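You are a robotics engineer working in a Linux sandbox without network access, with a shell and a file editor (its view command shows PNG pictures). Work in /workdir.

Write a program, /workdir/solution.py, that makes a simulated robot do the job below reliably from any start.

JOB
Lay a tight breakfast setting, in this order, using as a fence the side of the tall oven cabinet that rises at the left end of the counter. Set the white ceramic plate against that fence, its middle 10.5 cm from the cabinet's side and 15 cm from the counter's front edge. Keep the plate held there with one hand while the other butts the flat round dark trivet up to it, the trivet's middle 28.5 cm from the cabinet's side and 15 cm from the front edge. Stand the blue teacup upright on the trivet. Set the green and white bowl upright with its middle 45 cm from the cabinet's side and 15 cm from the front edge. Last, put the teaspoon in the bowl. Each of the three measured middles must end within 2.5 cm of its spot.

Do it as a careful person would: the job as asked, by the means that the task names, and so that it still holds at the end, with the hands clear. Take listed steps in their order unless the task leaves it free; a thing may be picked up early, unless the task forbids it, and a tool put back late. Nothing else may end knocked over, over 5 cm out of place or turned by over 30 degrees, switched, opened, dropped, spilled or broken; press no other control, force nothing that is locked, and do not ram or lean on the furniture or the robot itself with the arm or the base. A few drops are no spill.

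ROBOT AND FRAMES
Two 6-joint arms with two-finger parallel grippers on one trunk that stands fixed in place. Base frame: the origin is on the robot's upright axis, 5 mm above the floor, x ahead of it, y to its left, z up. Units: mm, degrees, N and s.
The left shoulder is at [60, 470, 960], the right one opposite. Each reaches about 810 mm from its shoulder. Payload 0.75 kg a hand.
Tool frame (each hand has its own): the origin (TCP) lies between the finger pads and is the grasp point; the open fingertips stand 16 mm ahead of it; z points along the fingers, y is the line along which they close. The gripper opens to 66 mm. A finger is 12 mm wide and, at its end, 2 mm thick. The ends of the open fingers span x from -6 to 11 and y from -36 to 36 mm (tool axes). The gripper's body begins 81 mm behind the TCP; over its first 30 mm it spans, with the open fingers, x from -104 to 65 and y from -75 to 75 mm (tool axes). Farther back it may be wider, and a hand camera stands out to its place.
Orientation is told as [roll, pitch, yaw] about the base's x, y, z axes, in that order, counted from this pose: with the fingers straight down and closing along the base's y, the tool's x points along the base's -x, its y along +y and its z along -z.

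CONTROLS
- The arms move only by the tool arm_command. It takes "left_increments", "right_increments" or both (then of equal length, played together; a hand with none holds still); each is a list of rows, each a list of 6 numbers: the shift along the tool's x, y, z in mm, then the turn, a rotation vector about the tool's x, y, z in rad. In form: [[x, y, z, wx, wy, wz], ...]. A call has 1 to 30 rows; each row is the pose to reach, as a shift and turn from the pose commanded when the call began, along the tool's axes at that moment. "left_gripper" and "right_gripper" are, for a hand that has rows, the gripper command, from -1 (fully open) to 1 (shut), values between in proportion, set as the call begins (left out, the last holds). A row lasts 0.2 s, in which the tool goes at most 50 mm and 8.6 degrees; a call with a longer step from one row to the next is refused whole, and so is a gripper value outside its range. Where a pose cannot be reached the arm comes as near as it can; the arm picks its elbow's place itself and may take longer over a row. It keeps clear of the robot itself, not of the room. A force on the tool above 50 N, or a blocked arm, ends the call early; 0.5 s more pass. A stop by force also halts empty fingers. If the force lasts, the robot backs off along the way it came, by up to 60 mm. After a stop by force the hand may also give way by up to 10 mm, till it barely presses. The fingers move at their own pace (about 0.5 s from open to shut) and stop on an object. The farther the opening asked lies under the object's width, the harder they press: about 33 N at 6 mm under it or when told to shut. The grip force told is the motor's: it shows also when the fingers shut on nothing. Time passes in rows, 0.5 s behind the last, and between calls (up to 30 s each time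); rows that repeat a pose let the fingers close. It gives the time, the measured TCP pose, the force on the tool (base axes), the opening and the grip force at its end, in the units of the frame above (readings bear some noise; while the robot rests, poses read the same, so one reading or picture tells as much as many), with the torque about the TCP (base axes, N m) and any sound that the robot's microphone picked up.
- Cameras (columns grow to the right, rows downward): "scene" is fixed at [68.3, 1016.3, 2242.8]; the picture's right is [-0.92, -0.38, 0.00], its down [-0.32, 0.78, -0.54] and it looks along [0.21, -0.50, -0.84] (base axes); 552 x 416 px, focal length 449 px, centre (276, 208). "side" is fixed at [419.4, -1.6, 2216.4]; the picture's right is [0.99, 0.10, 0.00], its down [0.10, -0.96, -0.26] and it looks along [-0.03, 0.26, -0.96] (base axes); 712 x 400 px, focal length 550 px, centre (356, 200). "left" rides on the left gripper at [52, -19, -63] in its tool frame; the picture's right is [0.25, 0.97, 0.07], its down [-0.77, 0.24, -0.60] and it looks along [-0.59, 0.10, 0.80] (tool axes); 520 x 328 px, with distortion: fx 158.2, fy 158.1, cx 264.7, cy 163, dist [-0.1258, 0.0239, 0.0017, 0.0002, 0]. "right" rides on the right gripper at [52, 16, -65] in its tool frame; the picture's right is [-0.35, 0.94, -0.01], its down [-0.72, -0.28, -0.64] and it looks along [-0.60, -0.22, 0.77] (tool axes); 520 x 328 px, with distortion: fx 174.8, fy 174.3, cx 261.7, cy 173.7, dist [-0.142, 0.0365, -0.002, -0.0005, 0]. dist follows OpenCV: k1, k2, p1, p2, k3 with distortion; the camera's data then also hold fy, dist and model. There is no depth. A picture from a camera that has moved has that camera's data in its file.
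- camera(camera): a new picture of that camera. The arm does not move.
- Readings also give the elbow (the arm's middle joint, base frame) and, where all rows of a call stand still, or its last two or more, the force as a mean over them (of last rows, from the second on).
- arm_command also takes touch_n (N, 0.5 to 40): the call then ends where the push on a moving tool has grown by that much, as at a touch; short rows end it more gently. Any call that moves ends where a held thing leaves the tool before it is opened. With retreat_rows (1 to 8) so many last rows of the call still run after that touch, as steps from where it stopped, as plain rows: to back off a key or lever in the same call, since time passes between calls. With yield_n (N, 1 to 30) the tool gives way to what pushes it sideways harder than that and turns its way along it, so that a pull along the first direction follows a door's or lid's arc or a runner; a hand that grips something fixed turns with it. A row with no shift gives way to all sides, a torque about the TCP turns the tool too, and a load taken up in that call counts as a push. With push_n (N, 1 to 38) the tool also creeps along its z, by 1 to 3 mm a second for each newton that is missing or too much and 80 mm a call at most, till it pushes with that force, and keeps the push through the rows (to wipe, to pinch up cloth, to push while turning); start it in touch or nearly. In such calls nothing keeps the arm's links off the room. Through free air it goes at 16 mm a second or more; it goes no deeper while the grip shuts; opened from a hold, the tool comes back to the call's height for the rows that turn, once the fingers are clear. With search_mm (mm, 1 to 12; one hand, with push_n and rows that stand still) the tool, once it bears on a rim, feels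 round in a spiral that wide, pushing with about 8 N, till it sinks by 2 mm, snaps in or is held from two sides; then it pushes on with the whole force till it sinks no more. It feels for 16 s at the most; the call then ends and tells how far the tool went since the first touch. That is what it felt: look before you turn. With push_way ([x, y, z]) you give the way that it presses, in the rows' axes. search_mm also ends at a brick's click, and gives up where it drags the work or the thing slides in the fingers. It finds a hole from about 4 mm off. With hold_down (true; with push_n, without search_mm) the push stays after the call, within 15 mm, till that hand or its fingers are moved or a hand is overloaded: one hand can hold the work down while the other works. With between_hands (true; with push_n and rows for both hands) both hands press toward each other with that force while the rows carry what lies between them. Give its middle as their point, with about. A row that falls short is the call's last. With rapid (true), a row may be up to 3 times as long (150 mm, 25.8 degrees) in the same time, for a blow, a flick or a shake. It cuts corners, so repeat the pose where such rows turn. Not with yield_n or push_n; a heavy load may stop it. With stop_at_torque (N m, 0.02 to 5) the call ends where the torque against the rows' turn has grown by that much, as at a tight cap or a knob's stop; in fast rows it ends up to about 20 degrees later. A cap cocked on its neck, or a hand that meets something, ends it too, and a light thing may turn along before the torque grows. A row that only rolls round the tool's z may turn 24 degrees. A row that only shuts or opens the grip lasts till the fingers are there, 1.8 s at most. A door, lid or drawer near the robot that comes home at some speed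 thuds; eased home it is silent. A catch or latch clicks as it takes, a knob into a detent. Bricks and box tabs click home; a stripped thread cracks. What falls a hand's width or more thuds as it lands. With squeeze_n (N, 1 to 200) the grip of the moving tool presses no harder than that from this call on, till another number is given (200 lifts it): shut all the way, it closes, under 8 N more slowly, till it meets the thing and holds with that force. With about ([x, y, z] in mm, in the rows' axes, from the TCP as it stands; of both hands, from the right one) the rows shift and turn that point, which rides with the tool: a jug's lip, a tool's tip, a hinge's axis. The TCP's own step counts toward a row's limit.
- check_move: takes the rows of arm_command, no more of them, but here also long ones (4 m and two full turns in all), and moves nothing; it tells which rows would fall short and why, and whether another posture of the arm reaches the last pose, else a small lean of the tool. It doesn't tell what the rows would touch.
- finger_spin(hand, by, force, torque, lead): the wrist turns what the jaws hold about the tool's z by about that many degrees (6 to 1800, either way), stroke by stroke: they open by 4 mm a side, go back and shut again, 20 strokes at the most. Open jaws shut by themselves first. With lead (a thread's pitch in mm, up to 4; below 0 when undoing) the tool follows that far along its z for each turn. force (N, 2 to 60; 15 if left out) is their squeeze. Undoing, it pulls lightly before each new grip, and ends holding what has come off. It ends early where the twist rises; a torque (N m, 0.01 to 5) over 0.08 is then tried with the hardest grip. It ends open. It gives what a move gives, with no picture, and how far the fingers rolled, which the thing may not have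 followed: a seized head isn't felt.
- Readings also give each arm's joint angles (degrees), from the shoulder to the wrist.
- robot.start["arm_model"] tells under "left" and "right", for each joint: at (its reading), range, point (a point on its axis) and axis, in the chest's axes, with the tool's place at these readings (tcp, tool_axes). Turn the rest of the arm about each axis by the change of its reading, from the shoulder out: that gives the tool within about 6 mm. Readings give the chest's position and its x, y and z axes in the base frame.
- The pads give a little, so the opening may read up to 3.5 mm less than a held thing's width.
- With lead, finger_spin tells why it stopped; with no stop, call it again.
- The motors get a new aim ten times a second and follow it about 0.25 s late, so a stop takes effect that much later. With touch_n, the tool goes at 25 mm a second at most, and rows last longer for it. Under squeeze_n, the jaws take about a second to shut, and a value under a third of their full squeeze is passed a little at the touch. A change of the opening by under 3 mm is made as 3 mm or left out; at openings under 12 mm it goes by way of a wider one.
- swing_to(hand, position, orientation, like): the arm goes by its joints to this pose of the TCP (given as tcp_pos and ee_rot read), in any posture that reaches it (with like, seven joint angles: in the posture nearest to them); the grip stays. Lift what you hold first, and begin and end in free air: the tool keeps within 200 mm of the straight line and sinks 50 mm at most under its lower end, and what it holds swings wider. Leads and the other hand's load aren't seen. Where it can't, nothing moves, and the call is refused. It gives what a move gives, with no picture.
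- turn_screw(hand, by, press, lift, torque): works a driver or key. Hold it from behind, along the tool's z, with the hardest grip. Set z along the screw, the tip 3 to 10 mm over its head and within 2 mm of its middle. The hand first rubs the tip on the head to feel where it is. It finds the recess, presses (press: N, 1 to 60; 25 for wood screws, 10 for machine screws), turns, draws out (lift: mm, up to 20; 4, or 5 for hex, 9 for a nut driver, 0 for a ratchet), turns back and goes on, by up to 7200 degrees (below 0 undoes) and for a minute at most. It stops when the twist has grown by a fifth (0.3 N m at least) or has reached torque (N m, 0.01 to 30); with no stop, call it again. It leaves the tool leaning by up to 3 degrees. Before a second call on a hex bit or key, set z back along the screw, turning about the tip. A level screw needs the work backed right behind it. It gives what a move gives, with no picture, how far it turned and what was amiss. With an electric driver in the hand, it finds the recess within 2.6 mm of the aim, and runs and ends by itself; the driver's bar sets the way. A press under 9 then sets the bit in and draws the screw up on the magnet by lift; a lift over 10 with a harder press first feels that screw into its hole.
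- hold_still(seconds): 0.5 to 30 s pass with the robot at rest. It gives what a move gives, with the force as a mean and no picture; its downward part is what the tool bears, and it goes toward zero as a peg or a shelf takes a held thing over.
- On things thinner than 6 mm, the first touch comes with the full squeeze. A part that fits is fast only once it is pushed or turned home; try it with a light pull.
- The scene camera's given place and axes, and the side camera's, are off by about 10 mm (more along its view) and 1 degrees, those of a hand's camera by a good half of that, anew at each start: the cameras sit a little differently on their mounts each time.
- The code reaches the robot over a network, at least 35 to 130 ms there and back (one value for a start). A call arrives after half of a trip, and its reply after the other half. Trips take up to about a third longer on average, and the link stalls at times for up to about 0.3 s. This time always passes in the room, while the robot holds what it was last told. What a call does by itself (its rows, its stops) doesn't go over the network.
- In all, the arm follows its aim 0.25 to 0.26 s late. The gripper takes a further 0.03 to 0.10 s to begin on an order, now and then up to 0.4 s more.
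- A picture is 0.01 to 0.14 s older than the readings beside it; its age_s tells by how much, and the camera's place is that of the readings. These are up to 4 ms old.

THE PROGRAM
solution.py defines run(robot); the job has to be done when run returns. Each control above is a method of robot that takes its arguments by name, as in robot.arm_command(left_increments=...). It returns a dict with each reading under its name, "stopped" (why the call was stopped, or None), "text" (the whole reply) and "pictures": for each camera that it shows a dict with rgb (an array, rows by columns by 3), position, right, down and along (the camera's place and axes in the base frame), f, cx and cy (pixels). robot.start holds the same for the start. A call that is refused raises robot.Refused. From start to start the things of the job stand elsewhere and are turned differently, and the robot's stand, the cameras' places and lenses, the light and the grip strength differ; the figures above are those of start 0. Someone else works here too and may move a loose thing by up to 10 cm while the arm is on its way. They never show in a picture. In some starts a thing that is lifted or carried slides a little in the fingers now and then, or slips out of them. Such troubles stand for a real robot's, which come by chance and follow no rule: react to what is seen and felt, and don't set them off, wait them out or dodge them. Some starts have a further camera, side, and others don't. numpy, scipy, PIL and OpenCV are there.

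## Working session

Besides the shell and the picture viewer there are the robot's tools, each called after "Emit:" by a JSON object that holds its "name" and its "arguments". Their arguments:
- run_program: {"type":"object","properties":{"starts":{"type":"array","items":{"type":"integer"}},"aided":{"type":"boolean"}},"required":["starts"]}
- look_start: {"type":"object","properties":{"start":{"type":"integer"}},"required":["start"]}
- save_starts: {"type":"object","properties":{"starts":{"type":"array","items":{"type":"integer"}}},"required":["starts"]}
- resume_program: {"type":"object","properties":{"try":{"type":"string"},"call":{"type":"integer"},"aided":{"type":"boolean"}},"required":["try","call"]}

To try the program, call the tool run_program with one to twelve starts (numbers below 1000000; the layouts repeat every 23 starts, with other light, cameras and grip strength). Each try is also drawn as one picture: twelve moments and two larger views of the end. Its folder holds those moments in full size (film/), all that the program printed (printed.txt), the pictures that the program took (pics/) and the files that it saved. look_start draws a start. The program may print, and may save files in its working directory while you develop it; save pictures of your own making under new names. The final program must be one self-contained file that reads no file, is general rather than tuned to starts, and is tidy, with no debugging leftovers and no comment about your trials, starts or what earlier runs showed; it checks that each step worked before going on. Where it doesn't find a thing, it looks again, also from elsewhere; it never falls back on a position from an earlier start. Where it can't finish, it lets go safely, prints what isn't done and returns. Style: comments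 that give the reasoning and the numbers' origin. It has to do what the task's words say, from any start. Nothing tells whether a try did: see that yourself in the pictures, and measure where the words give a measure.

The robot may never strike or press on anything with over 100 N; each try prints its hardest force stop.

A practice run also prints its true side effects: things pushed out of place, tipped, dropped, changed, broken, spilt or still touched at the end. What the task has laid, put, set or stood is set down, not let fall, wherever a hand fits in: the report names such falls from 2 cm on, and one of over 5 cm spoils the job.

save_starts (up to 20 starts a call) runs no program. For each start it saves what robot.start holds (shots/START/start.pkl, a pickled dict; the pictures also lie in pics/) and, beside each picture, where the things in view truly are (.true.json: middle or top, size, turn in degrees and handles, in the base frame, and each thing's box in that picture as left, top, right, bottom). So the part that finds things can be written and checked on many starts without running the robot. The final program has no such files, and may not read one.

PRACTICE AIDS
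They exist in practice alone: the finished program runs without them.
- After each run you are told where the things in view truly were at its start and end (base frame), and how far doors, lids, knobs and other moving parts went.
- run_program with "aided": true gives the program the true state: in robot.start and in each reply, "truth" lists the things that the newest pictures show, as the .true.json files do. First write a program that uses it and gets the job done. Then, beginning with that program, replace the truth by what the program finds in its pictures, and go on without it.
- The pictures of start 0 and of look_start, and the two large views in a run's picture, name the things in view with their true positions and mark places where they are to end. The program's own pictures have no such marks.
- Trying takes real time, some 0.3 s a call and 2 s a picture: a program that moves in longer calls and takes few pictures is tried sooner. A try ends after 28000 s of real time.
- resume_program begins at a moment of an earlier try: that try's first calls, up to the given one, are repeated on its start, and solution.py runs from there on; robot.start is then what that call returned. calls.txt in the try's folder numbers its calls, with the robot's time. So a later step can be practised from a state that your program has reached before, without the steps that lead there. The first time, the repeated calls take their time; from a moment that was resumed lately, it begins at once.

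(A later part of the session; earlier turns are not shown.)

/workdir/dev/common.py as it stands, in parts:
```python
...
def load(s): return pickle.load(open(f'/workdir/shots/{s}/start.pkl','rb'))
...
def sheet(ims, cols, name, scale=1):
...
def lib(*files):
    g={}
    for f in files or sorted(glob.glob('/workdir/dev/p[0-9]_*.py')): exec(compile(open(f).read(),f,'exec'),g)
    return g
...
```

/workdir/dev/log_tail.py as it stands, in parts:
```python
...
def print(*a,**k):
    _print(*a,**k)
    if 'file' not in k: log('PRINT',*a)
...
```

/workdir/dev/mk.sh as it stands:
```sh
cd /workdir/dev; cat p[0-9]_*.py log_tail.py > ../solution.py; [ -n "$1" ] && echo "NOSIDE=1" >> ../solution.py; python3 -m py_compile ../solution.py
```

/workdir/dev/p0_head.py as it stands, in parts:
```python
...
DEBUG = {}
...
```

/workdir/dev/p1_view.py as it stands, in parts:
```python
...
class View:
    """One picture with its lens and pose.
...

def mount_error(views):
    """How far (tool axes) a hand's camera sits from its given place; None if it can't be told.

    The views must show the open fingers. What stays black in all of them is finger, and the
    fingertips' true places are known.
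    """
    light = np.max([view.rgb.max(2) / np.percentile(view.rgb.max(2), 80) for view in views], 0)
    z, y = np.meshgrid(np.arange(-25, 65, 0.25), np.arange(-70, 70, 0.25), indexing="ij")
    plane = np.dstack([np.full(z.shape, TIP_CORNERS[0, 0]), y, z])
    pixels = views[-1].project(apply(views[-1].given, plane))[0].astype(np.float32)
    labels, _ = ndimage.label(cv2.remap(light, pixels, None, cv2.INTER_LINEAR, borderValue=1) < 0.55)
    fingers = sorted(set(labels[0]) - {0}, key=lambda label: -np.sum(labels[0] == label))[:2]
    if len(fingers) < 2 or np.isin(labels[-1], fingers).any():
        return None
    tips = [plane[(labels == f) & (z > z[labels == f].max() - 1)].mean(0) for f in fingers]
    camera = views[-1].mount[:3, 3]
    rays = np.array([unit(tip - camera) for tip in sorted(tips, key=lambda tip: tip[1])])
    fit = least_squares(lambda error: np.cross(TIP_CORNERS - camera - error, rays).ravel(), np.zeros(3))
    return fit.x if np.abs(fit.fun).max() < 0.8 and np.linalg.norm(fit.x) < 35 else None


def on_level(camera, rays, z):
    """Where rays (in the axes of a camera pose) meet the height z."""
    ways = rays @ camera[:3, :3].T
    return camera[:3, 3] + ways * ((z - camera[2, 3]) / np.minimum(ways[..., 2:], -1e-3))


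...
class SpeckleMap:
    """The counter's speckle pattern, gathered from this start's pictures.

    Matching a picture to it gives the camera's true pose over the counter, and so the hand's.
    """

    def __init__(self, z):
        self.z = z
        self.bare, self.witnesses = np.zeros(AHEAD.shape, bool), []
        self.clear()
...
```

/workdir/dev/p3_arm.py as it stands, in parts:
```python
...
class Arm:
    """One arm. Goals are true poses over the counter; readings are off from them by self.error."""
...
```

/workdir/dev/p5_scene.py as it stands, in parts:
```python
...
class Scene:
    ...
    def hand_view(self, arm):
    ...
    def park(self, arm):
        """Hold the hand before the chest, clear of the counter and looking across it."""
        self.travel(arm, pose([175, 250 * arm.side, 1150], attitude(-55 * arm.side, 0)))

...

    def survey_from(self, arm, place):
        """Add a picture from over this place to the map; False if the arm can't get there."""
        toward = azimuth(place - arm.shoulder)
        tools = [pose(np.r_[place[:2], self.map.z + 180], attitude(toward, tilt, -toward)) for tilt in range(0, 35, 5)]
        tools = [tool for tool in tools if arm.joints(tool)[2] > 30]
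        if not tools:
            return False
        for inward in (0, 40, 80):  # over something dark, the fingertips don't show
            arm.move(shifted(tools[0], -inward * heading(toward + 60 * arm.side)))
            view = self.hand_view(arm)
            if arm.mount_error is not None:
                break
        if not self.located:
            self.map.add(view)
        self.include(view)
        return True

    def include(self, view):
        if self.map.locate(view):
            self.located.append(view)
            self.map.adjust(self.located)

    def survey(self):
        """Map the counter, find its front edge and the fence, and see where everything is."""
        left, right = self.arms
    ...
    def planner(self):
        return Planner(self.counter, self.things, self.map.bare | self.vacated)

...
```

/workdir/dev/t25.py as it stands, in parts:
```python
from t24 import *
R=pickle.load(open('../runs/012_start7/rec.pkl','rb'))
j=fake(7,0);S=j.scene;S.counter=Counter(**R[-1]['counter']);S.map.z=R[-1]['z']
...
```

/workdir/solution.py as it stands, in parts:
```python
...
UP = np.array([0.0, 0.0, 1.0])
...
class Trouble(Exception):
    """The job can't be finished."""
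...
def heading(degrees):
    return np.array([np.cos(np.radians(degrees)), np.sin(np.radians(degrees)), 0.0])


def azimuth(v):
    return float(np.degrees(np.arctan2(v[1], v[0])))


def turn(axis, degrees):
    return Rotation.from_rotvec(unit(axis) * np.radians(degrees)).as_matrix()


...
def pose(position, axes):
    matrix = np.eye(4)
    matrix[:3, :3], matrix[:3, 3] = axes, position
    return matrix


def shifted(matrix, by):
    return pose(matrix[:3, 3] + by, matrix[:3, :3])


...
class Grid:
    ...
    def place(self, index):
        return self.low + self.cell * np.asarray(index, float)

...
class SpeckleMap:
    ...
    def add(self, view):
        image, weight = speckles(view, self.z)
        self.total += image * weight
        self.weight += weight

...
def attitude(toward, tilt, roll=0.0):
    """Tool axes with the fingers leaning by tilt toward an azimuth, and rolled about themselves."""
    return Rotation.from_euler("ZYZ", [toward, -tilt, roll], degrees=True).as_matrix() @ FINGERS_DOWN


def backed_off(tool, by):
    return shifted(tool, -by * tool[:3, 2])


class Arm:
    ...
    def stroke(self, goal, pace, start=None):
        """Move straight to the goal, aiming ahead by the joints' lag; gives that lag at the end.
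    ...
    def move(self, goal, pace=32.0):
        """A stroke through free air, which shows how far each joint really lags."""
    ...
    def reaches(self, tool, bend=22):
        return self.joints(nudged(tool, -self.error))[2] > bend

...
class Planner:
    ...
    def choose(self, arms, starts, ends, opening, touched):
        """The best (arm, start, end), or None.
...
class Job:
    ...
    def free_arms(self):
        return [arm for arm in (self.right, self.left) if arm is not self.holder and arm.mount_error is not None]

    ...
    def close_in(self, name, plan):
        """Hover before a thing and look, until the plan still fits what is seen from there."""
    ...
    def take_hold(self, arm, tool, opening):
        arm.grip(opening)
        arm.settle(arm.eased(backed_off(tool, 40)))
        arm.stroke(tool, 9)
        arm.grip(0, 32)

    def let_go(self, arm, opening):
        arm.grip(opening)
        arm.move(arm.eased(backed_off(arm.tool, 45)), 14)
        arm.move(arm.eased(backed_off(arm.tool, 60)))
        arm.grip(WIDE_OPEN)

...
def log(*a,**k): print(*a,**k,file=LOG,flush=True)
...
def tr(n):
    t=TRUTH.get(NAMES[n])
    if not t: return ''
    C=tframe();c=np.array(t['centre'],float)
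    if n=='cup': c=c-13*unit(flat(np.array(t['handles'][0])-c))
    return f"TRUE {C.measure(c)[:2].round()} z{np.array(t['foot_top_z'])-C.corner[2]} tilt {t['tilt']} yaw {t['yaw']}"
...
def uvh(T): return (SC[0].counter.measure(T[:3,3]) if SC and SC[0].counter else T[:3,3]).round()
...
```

```bash
cd /workdir/dev; head -22 ../runs/012_start7/log.txt | cut -c1-150; ls ../runs/012_start7/pics | head -40; python3 - <<'E'
from common import *
fs=sorted(glob.glob('../runs/012_start7/pics/*right.png'));print(fs)
sheet([cv2.imread(f)[:,:,::-1] for f in fs],2,'v/a.png')
E
```

```text
   #1 mv l [ 175.  250. 1150.] miss [-3.2  5.2  3.7 -0.7 -0.5  0.3] J [ 63 -20   0  92   0 107   8] o 66.1
   #2 grip l (66.0,) {} 66.1 [ 172.  255. 1154.]
   #3 mv r [ 175. -250. 1150.] miss [-3.4 -4.1  3.3  0.7 -0.4 -0.2] J [ 63 -20   0  92   0 107   8] o 66.1
   #4 grip r (66.0,) {} 66.1 [ 172. -254. 1153.]
   #7 mv l [ 175.  250. 1150.] miss [-0.9  1.6  2.8 -0.6 -0.3  0.1] J [ 62 -19   0  92   0 107   8] o 66.1
   #10 mv r [ 175. -250. 1150.] miss [-1.  -0.7  1.9  0.3 -0.2 -0.1] J [ 62 -19   0  92   0 107   8] o 66.1
   #15 mv l [ 405.   75. 1080.] miss [ 2.6 -1.8 -4.5  0.3  0.5 -0.2] J [49 32  0 41  0 98 48] o 66.1
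   #18 mv l [ 366.   67. 1080.] miss [ 2.7 -0.6 -9.   0.9  0.8  0.2] J [53 26  0 52 -1 94 53] o 66.1
   #21 mv l [ 327.   60. 1080.] miss [-0.9  1.5  0.6  0.3  0.5 -0.4] J [58 20  0 59 -1 92 57] o 66.1
  locate left 351 [-0.  0.  0.  0. -0. -0.]
  locate side 209 [ 73.5 178.4  58.   -9.    4.5  -0. ]
  locate scene 288 [ 3.8 -3.3  8.5 -0.1  0.   0.1]
   #24 mv l [289.  80. 180.] miss [-1.3  0.3 -1.6 -0.2  0.5 -0.1] J [ 39  20   0  53   1 107  39] o 66.1
  locate left 196 [-6.7 -4.2  5.9  2.5 -1.3 -0.6]
   #27 mv l [203.  76. 180.] miss [-2.7  1.8  0.7 -0.5  0.3 -0.1] J [ 29   8   0  72   1 100  29] o 66.1
  locate left 205 [-3.  -1.3  3.   2.9 -1.1 -0.9]
   #30 mv l [ 231. -159.  228.] miss [-2.   0.8  2.5 -1.  -0.3 -0.2] J [ 63 -19   0  92   0 106   8] o 66.1
   #31 mv r [656.  96. 180.] miss [ 3.1 -0.5 -2.9  0.4  0.2 -0. ] J [ 38  28   0  42   0 110  38] o 66.1
   #34 mv r [641.  59. 180.] miss [ 2.5  0.5 -7.9 -0.5  1.2  0. ] J [ 43  23   0  51   0 107  43] o 66.1
   #37 mv r [627.  22. 180.] miss [-2.8 -0.9  1.  -0.   0.2  0.2] J [ 48  17   0  58   0 104  48] o 66.1
  locate right 221 [ 1.3  9.2  3.  -0.6 -3.   4.9]
  find trivet OK 0.74 r75.0 [514. 113.   0.]  TRUE [512. 113.] z[-2. 10.] tilt 0 yaw 90.0
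000_left.json
000_left.png
000_right.json
000_right.png
000_scene.json
000_scene.png
000_side.json
000_side.png
006_side.json
006_side.png
007_scene.json
007_scene.png
010_left.json
010_left.png
013_right.json
013_right.png
014_side.json
014_side.png
015_scene.json
015_scene.png
019_left.json
019_left.png
022_left.json
022_left.png
026_left.json
026_left.png
030_left.json
030_left.png
034_left.json
034_left.png
039_right.json
039_right.png
043_right.json
043_right.png
046_right.json
046_right.png
051_left.json
051_left.png
052_side.json
052_side.png
['../runs/012_start7/pics/000_right.png', '../runs/012_start7/pics/013_right.png', '../runs/012_start7/pics/039_right.png', '../runs/012_start7/pics/043_right.png', '../runs/012_start7/pics/046_right.png']
```

View /workdir/dev/v/a.png

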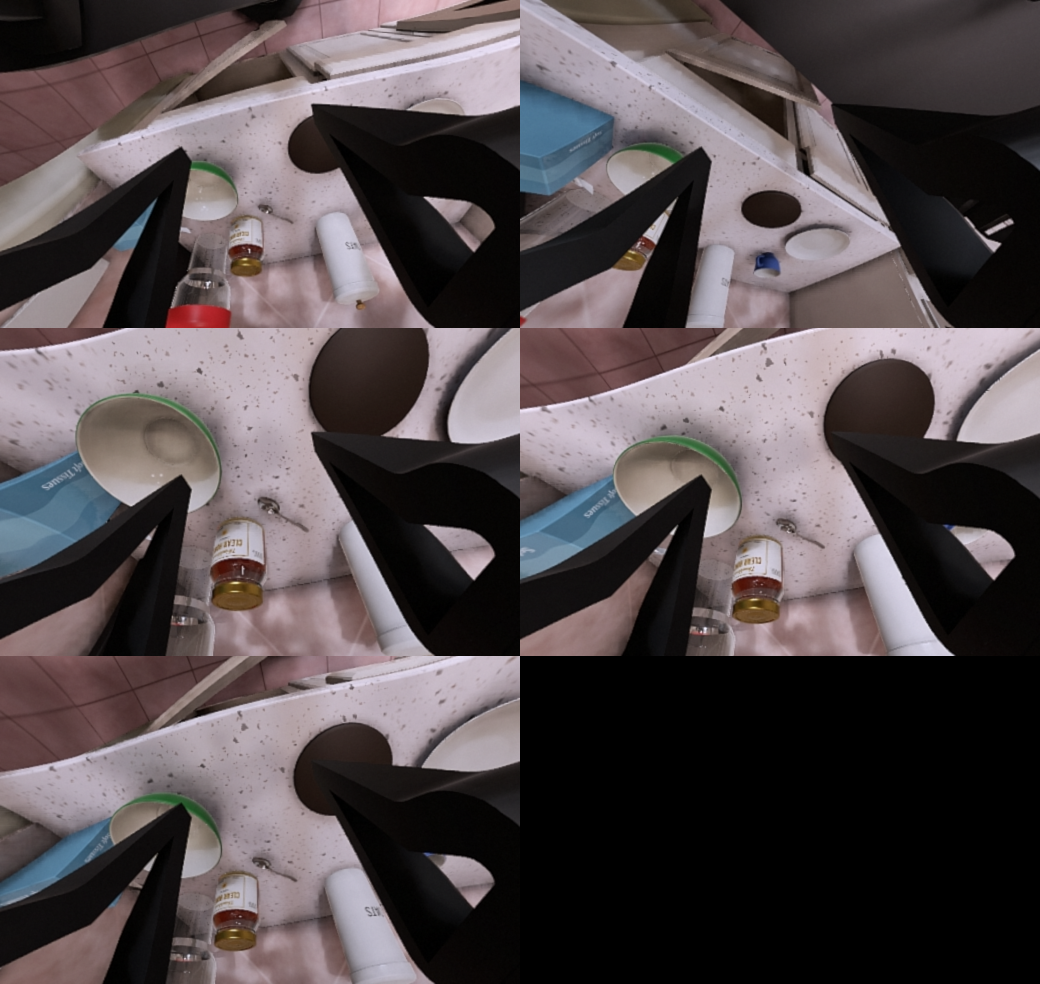

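```bash
cd /workdir/dev; cat ../runs/012_start7/pics/039_right.json | head -c 900; echo; cat > t26.py <<'E'
from common import *
G=lib();globals().update(G)
src=open('p1_view.py').read()
src=src[src.index('def mount_error'):src.index('def on_level')].replace("    return fit.x if","    print(fit.x,fit.fun.round(2).tolist(),tips)\n    return fit.x if").replace("    fingers = sorted","    DEBUG['lab']=labels\n    fingers = sorted")
exec(src,G)
R=pickle.load(open('../runs/012_start7/rec.pkl','rb'))
st=load(7);ims=[]
for h,ns in(('right',[13,39,43,46]),('left',[10,19,22,26,30])):
    a=Arm(type('R',(),dict(start=st)),h);vs=[]
    for n in ns:
        p=dict(st['pictures'][h]);p['rgb']=cv2.imread(f'../runs/012_start7/pics/{n:03d}_{h}.png')[:,:,::-1];vs.append(View(h,p,a.read))
        print(h,n,G['mount_error'](vs));ims.append(((G['DEBUG']['lab']>0)*255).astype(np.uint8))
sheet(ims,3,'v/a.png',.5)
E
python3 t26.py
```

```text
{"position": [384.2, -158.7, 1165.9], "right": [0.3032, 0.9503, 0.0714], "down": [0.7756, -0.2895, 0.5609], "along": [0.5537, -0.1147, -0.8248], "f": 193.3, "cx": 270.6, "cy": 155.3, "fy": 192.7, "dist": [-0.1568, 0.0523, 0.0019, 0.0003, 0], "model": "radial", "age_s": 0.047}
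right 13 None
right 39 None
right 43 None
right 46 None
left 10 None
left 19 None
left 22 None
[-10.8   5.1   5.6] [-1.31, 5.42, 0.97, -0.18, -4.83, 2.95] [array([ 6. , 35.3, 20.3]), array([  6. , -51.3,  63.9])]
left 26 None
[-4.8  5.2  6.1] [-0.0, 0.0, 0.0, -0.0, -0.0, 0.0] [array([ 6. , 35.3, 20.3]), array([  6. , -42. ,  20.3])]
left 30 [-4.8  5.2  6.1]
```

View /workdir/dev/v/a.png

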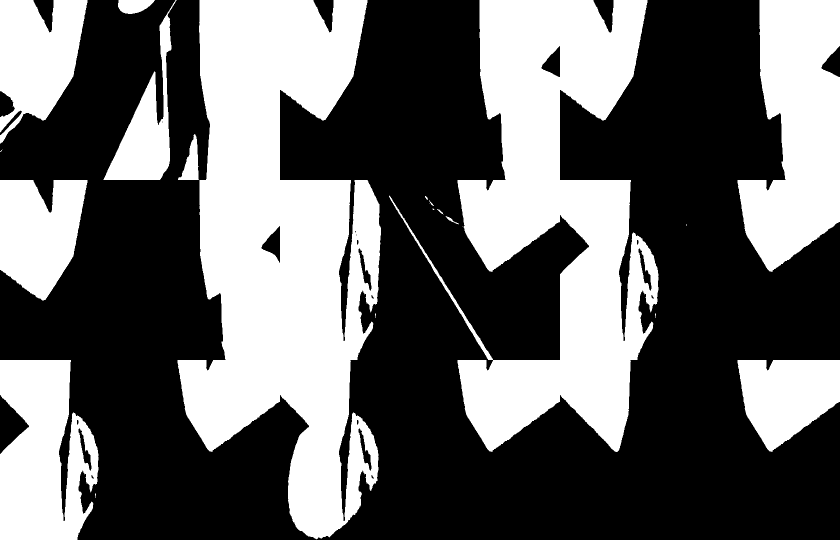

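```bash
cd /workdir/dev; python3 - <<'E'
s=open('p5_scene.py').read()
a=s.index('    def survey_from');b=s.index('    def include')
s=s[:a]+'''    def survey_from(self, arm, place):
        """Add a picture from over this place to the map; False if the arm can't get there."""
        toward = azimuth(place - arm.shoulder)

        def over(tilt):
            return pose(np.r_[place[:2], self.map.z + 180], attitude(toward, tilt, -toward))

        tilts = [tilt for tilt in range(0, 35, 5) if arm.reaches(over(tilt), bend=30)]
        if not tilts:
            return False
        for more in (18, 32, 9, 0):  # over something dark the fingertips don't show: vary what is behind them
            if arm.mount_error is None:
                arm.move(over(tilts[0] + more))
                self.hand_view(arm)
        if arm.mount_error is None:
            raise Trouble(f"the {arm.name} hand's fingertips can't be made out in its pictures")
        arm.move(over(tilts[0]))
        view = self.hand_view(arm)
        if not self.located:
            self.map.add(view)
        self.include(view)
        return True

'''+s[b:]
open('p5_scene.py','w').write(s)
E
cat > x_grip.py <<'E'

def peek(job,name,tag):
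    job.scene.robot.camera(camera='scene');job.scene.robot.camera(camera=ARM[0].name) if name=='cup' else 0
    log('@',tag,tr(name),'o',ARM[0].opening,'tcp',uvh(ARM[0].tool))
ARM=[None]
def trial(job,name,tip,lean,depth):
    log('@@',name,'tip',tip,'lean',lean,'depth',depth)
    def plan(thing):
        starts=[]
        for around,sg,roll in itertools.product(range(0,360,10),(1,-1),(90,-90)):
            out=heading(around)
            if thing.handle is None or out@thing.handle<0.5:
                rim=thing.place+(thing.radius-2-tip/15)*out+thing.height*UP
                starts.append((0,backed_off(pose(rim,attitude(around+180,lean,roll)@turn([0,1,0],sg*tip)),-depth)))
        return job.scene.planner().choose(job.free_arms(),starts,lambda t:[(0,shifted(t,25*UP))],34,[name])
    try: arm,start,end=job.close_in(name,plan)
    except Trouble: log('@ no plan');return
    ARM[0]=arm;log('@ before',tr(name))
    job.take_hold(arm,start,34);peek(job,name,'gripped')
    arm.move(shifted(start,25*UP),6);peek(job,name,'lifted')
    arm.stroke(shifted(start,-2*UP),6)
    job.let_go(arm,34);peek(job,name,'after')
def _run(robot):
    job=Job(robot);job.scene.survey()
    for a in [(20,5,5),(30,12,5),(45,8,5),(55,8,5),(40,22,5),(0,35,5)]: trial(job,'cup',*a)
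    for a in [(0,10,5),(0,20,5),(0,30,5),(30,20,5),(45,20,8),(0,45,5)]: trial(job,'bowl',*a)
    for arm in job.scene.arms: job.scene.park(arm)
E
sh mk.sh; cat x_grip.py >> ../solution.py
```

```text
(no output)
```

Emit:
{"name": "run_program", "arguments": {"starts": [10,7], "aided": true}}

```text
start 10: the program ran to its end; ended at 265 s after 200 calls; force stops 0; side effects: none; picture: runs/013_start10/film.png
truly, at the start (base frame, mm): side plate middle [458.0, 45.0, 903.0], turned -87.0 degrees; back counter top [558.0, 11.0, 893.0], turned -87.0 degrees; round trivet middle [418.0, -141.0, 897.0], turned -87.0 degrees; teacup middle [631.0, -1.0, 923.0], turned 82.0 degrees; cereal bowl middle [418.0, -328.0, 924.0], turned -62.0 degrees; teaspoon middle [598.0, -228.0, 899.0], turned 174.0 degrees; oven temperature dial middle [283.0, 455.0, 920.0], turned to 0.0 degrees (shut 0.0, open 280.0); tissue box middle [503.0, -543.0, 970.0], turned -101.0 degrees
truly, at the end (base frame, mm): side plate middle [458.0, 45.0, 903.0], turned -87.0 degrees; back counter top [558.0, 11.0, 893.0], turned -87.0 degrees; round trivet middle [418.0, -141.0, 897.0], turned -87.0 degrees; teacup middle [637.0, 3.0, 923.0], turned 69.0 degrees; cereal bowl middle [433.0, -359.0, 924.0], turned -78.0 degrees; teaspoon middle [598.0, -228.0, 899.0], turned 174.0 degrees
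truly, parts that move: oven temperature dial turns from 0 (shut) to 280 (open) degrees: 0 at the start, 0 to 0 on the way, 0 at the end; first back drawer slides from 0 (shut) to 373 (open) mm: 0 at the start, 0 to 0 on the way, 0 at the end; second back drawer slides from 0 (shut) to 373 (open) mm: 0 at the start, 0 to 0 on the way, 0 at the end

start 7: the program crashed; ended at 292 s after 221 calls; force stops 0; side effects: none; picture: runs/013_start7/film.png
truly, at the start (base frame, mm): side plate middle [487.0, 180.0, 929.0], turned -90.0 degrees; back counter top [587.0, 140.0, 920.0], turned -90.0 degrees; round trivet middle [450.0, -32.0, 924.0], turned 90.0 degrees; teacup middle [657.0, 112.0, 950.0], turned -113.0 degrees; cereal bowl middle [460.0, -291.0, 954.0], turned -16.0 degrees; teaspoon middle [647.0, -167.0, 927.0], turned -150.0 degrees; tissue box middle [514.0, -450.0, 978.0], turned -81.0 degrees; lid middle [667.0, -260.0, 1047.0], turned -73.0 degrees
truly, at the end (base frame, mm): side plate middle [487.0, 180.0, 929.0], turned -90.0 degrees; back counter top [587.0, 140.0, 920.0], turned -90.0 degrees; round trivet middle [450.0, -32.0, 924.0], turned 90.0 degrees; teacup middle [664.0, 67.0, 950.0], turned -94.0 degrees; cereal bowl middle [464.0, -296.0, 954.0], turned -18.0 degrees; teaspoon middle [647.0, -167.0, 927.0], turned -150.0 degrees; tissue box middle [514.0, -450.0, 978.0], turned -81.0 degrees; lid middle [667.0, -260.0, 1047.0], turned -73.0 degrees; honey jar middle [667.0, -260.0, 985.0], turned -73.0 degrees; second back drawer middle [549.0, -230.0, 773.0], slid to 0.0 (shut 0.0, open 380.0); snack jar middle [728.0, -398.0, 1018.0], turned -90.0 degrees; snack jar lid middle [728.0, -398.0,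 1145.0], turned -90.0 degrees; oven temperature dial middle [329.0, 605.0, 947.0], turned to 0.0 degrees (shut 0.0, open 280.0)
truly, parts that move: oven temperature dial turns from 0 (shut) to 280 (open) degrees: 0 at the start, 0 to 0 on the way, 0 at the end; first back drawer slides from 0 (shut) to 380 (open) mm: 30.2 at the start, 30.2 to 30.2 on the way, 30.2 at the end; second back drawer slides from 0 (shut) to 380 (open) mm: 0 at the start, 0 to 0 on the way, 0 at the end
Traceback (most recent call last):
  File "solution.py", line 1274, in run
    try: _run(Spy(robot))
         ~~~~^^^^^^^^^^^^
  File "solution.py", line 1307, in _run
    for a in [(0,10,5),(0,20,5),(0,30,5),(30,20,5),(45,20,8),(0,45,5)]: trial(job,'bowl',*a)
                                                                        ~~~~~^^^^^^^^^^^^^^^
  File "solution.py", line 1297, in trial
    try: arm,start,end=job.close_in(name,plan)
                       ~~~~~~~~~~~~^^^^^^^^^^^
  File "solution.py", line 1036, in close_in
    raise Setback(f"the {name} isn't seen in the same place twice")
<run_path>.Setback: the bowl isn't seen in the same place twice
```

```bash
cd /workdir/runs; for d in 013_*; do echo $d; grep "^@\|!!\|Error" $d/log.txt | sed 's/TRUE//'; done
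```

```text
013_start10
@@ cup tip 20 lean 5 depth 5
@ no plan
@@ cup tip 30 lean 12 depth 5
@ no plan
@@ cup tip 45 lean 8 depth 5
@ no plan
@@ cup tip 55 lean 8 depth 5
@ before  [363. 316.] z[ 0. 61.] tilt 0 yaw 82.0
@ gripped  [360. 316.] z[ 0. 61.] tilt 1 yaw 81.0 o 6.5 tcp [391. 338.  58.]
@ lifted  [362. 315.] z[13. 76.] tilt 1 yaw 81.0 o 6.5 tcp [393. 339.  72.]
@ after  [372. 310.] z[ 0. 61.] tilt 0 yaw 74.0 o 66.0 tcp [444. 264. 107.]
@@ cup tip 40 lean 22 depth 5
@ before  [372. 310.] z[ 0. 61.] tilt 0 yaw 74.0
@ gripped  [365. 318.] z[-6. 85.] tilt 15 yaw 62.0 o 4.3 tcp [410. 313.  54.]
@ lifted  [367. 320.] z[ 17. 108.] tilt 15 yaw 62.0 o 4.0 tcp [410. 315.  76.]
@ after  [358. 319.] z[ 0. 61.] tilt 0 yaw 69.0 o 66.0 tcp [435. 246. 134.]
@@ cup tip 0 lean 35 depth 5
@ no plan
@@ bowl tip 0 lean 10 depth 5
@ before  [666.  88.] z[ 0. 63.] tilt 0 yaw -62.0
@ gripped  [668.  90.] z[ 0. 63.] tilt 0 yaw -61.0 o 9.0 tcp [616.  55.  55.]
@ lifted  [665.  90.] z[ 3. 87.] tilt 8 yaw -60.0 o 9.0 tcp [616.  55.  78.]
@ after  [666.  90.] z[ 0. 63.] tilt 0 yaw -60.0 o 66.0 tcp [596.  41. 164.]
@@ bowl tip 0 lean 20 depth 5
@ before  [666.  90.] z[ 0. 63.] tilt 0 yaw -60.0
@ gripped  [671.  87.] z[-2. 65.] tilt 1 yaw -66.0 o 9.9 tcp [621.  44.  56.]
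@ lifted  [669.  87.] z[21. 88.] tilt 1 yaw -66.0 o 9.9 tcp [621.  43.  79.]
@ after  [672.  88.] z[ 0. 63.] tilt 0 yaw -66.0 o 65.7 tcp [594.  18. 158.]
@@ bowl tip 0 lean 30 depth 5
@ before  [672.  88.] z[ 0. 63.] tilt 0 yaw -66.0
@ gripped  [677.  95.] z[-2. 79.] tilt 6 yaw -67.0 o 10.5 tcp [639.  40.  53.]
@ lifted  [678.  96.] z[ 22. 104.] tilt 6 yaw -67.0 o 10.5 tcp [641.  41.  77.]
@ after  [678.  98.] z[ 0. 63.] tilt 0 yaw -63.0 o 66.0 tcp [608.  -3. 147.]
@@ bowl tip 30 lean 20 depth 5
@ before  [678.  98.] z[ 0. 63.] tilt 0 yaw -63.0
@ gripped  [681. 103.] z[-2. 66.] tilt 2 yaw -60.0 o 9.9 tcp [628.  70.  52.]
@ lifted  [675. 111.] z[30. 94.] tilt 0 yaw -60.0 o 9.9 tcp [623.  77.  82.]
@ after  [677. 103.] z[ 0. 63.] tilt 0 yaw -61.0 o 66.0 tcp [561. 101. 116.]
@@ bowl tip 45 lean 20 depth 8
@ before  [677. 103.] z[ 0. 63.] tilt 0 yaw -61.0
@ gripped  [688. 103.] z[-3. 70.] tilt 4 yaw -69.0 o 4.7 tcp [646.  59.  60.]
@ lifted  [684. 106.] z[19. 92.] tilt 4 yaw -69.0 o 4.7 tcp [642.  62.  83.]
@ after  [688. 104.] z[ 0. 63.] tilt 0 yaw -71.0 o 65.7 tcp [604.  72.  93.]
@@ bowl tip 0 lean 45 depth 5
@ before  [688. 104.] z[ 0. 63.] tilt 0 yaw -71.0
@ gripped  [695. 103.] z[ -9. 108.] tilt 20 yaw -78.0 o 9.9 tcp [688.  35.  49.]
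@ lifted  [677. 118.] z[ 47. 165.] tilt 24 yaw -77.0 o 9.9 tcp [671.  49. 101.]
@ after  [697. 102.] z[ 0. 63.] tilt 0 yaw -78.0 o 65.7 tcp [674. -44. 131.]
013_start7
@@ cup tip 20 lean 5 depth 5
@ no plan
@@ cup tip 30 lean 12 depth 5
@ no plan
@@ cup tip 45 lean 8 depth 5
@ before  [356. 325.] z[-1. 61.] tilt 0 yaw -113.0
@ gripped  [365. 325.] z[-3. 70.] tilt 6 yaw -108.0 o 4.5 tcp [327. 344.  55.]
@ lifted  [364. 325.] z[18. 91.] tilt 6 yaw -108.0 o 4.5 tcp [326. 344.  75.]
@ after  [365. 324.] z[-1. 61.] tilt 0 yaw -106.0 o 65.5 tcp [292. 277. 122.]
@@ cup tip 55 lean 8 depth 5
@ before  [365. 324.] z[-1. 61.] tilt 0 yaw -106.0
@ gripped  [371. 321.] z[-2. 65.] tilt 2 yaw -104.0 o 7.3 tcp [341. 350.  58.]
@ lifted  [368. 322.] z[16. 83.] tilt 2 yaw -104.0 o 7.3 tcp [339. 351.  76.]
@ after  [373. 316.] z[-1. 61.] tilt 0 yaw -103.0 o 66.1 tcp [289. 273. 129.]
@@ cup tip 40 lean 22 depth 5
@ before  [373. 316.] z[-1. 61.] tilt 0 yaw -103.0
@ gripped  [389. 319.] z[-3. 98.] tilt 19 yaw -92.0 o 3.1 tcp [342. 333.  60.]
@ lifted  [388. 318.] z[ 16. 117.] tilt 19 yaw -92.0 o 3.1 tcp [342. 332.  78.]
@ after  [390. 317.] z[-1. 61.] tilt 0 yaw -99.0 o 66.1 tcp [301. 265. 146.]
@@ cup tip 0 lean 35 depth 5
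@ before  [390. 317.] z[-1. 61.] tilt 0 yaw -99.0
@ gripped  [397. 334.] z[ -6. 106.] tilt 27 yaw -97.0 o 2.4 tcp [375. 292.  59.]
@ lifted  [397. 333.] z[ 15. 128.] tilt 27 yaw -97.0 o 2.4 tcp [374. 292.  80.]
@ after  [400. 328.] z[-1. 62.] tilt 0 yaw -94.0 o 66.1 tcp [346. 234. 138.]
@@ bowl tip 0 lean 10 depth 5
@ before  [771. 123.] z[-1. 68.] tilt 0 yaw -16.0
@ gripped  [771. 121.] z[-1. 70.] tilt 1 yaw -18.0 o 9.4 tcp [716.  81.  62.]
@ lifted  [770. 121.] z[24. 95.] tilt 1 yaw -18.0 o 9.4 tcp [715.  82.  87.]
@ after  [771. 119.] z[ 0. 68.] tilt 0 yaw -18.0 o 66.1 tcp [701.  68. 174.]
@@ bowl tip 0 lean 20 depth 5
@ before  [771. 119.] z[ 0. 68.] tilt 0 yaw -18.0
@ gripped  [774. 121.] z[-1. 71.] tilt 1 yaw -19.0 o 10.8 tcp [728.  68.  62.]
@ lifted  [772. 122.] z[24. 98.] tilt 2 yaw -19.0 o 10.8 tcp [726.  69.  88.]
@ after  [773. 122.] z[ 0. 68.] tilt 0 yaw -19.0 o 66.1 tcp [702.  40. 162.]
@@ bowl tip 0 lean 30 depth 5
@ before  [773. 122.] z[ 0. 68.] tilt 0 yaw -19.0
@ gripped  [776. 127.] z[-2. 79.] tilt 4 yaw -19.0 o 10.5 tcp [740.  65.  60.]
@ lifted  [774. 129.] z[ 27. 107.] tilt 4 yaw -20.0 o 10.5 tcp [738.  67.  88.]
@ after  [776. 127.] z[ 0. 68.] tilt 0 yaw -18.0 o 65.5 tcp [710.  19. 153.]
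@@ bowl tip 30 lean 20 depth 5
```

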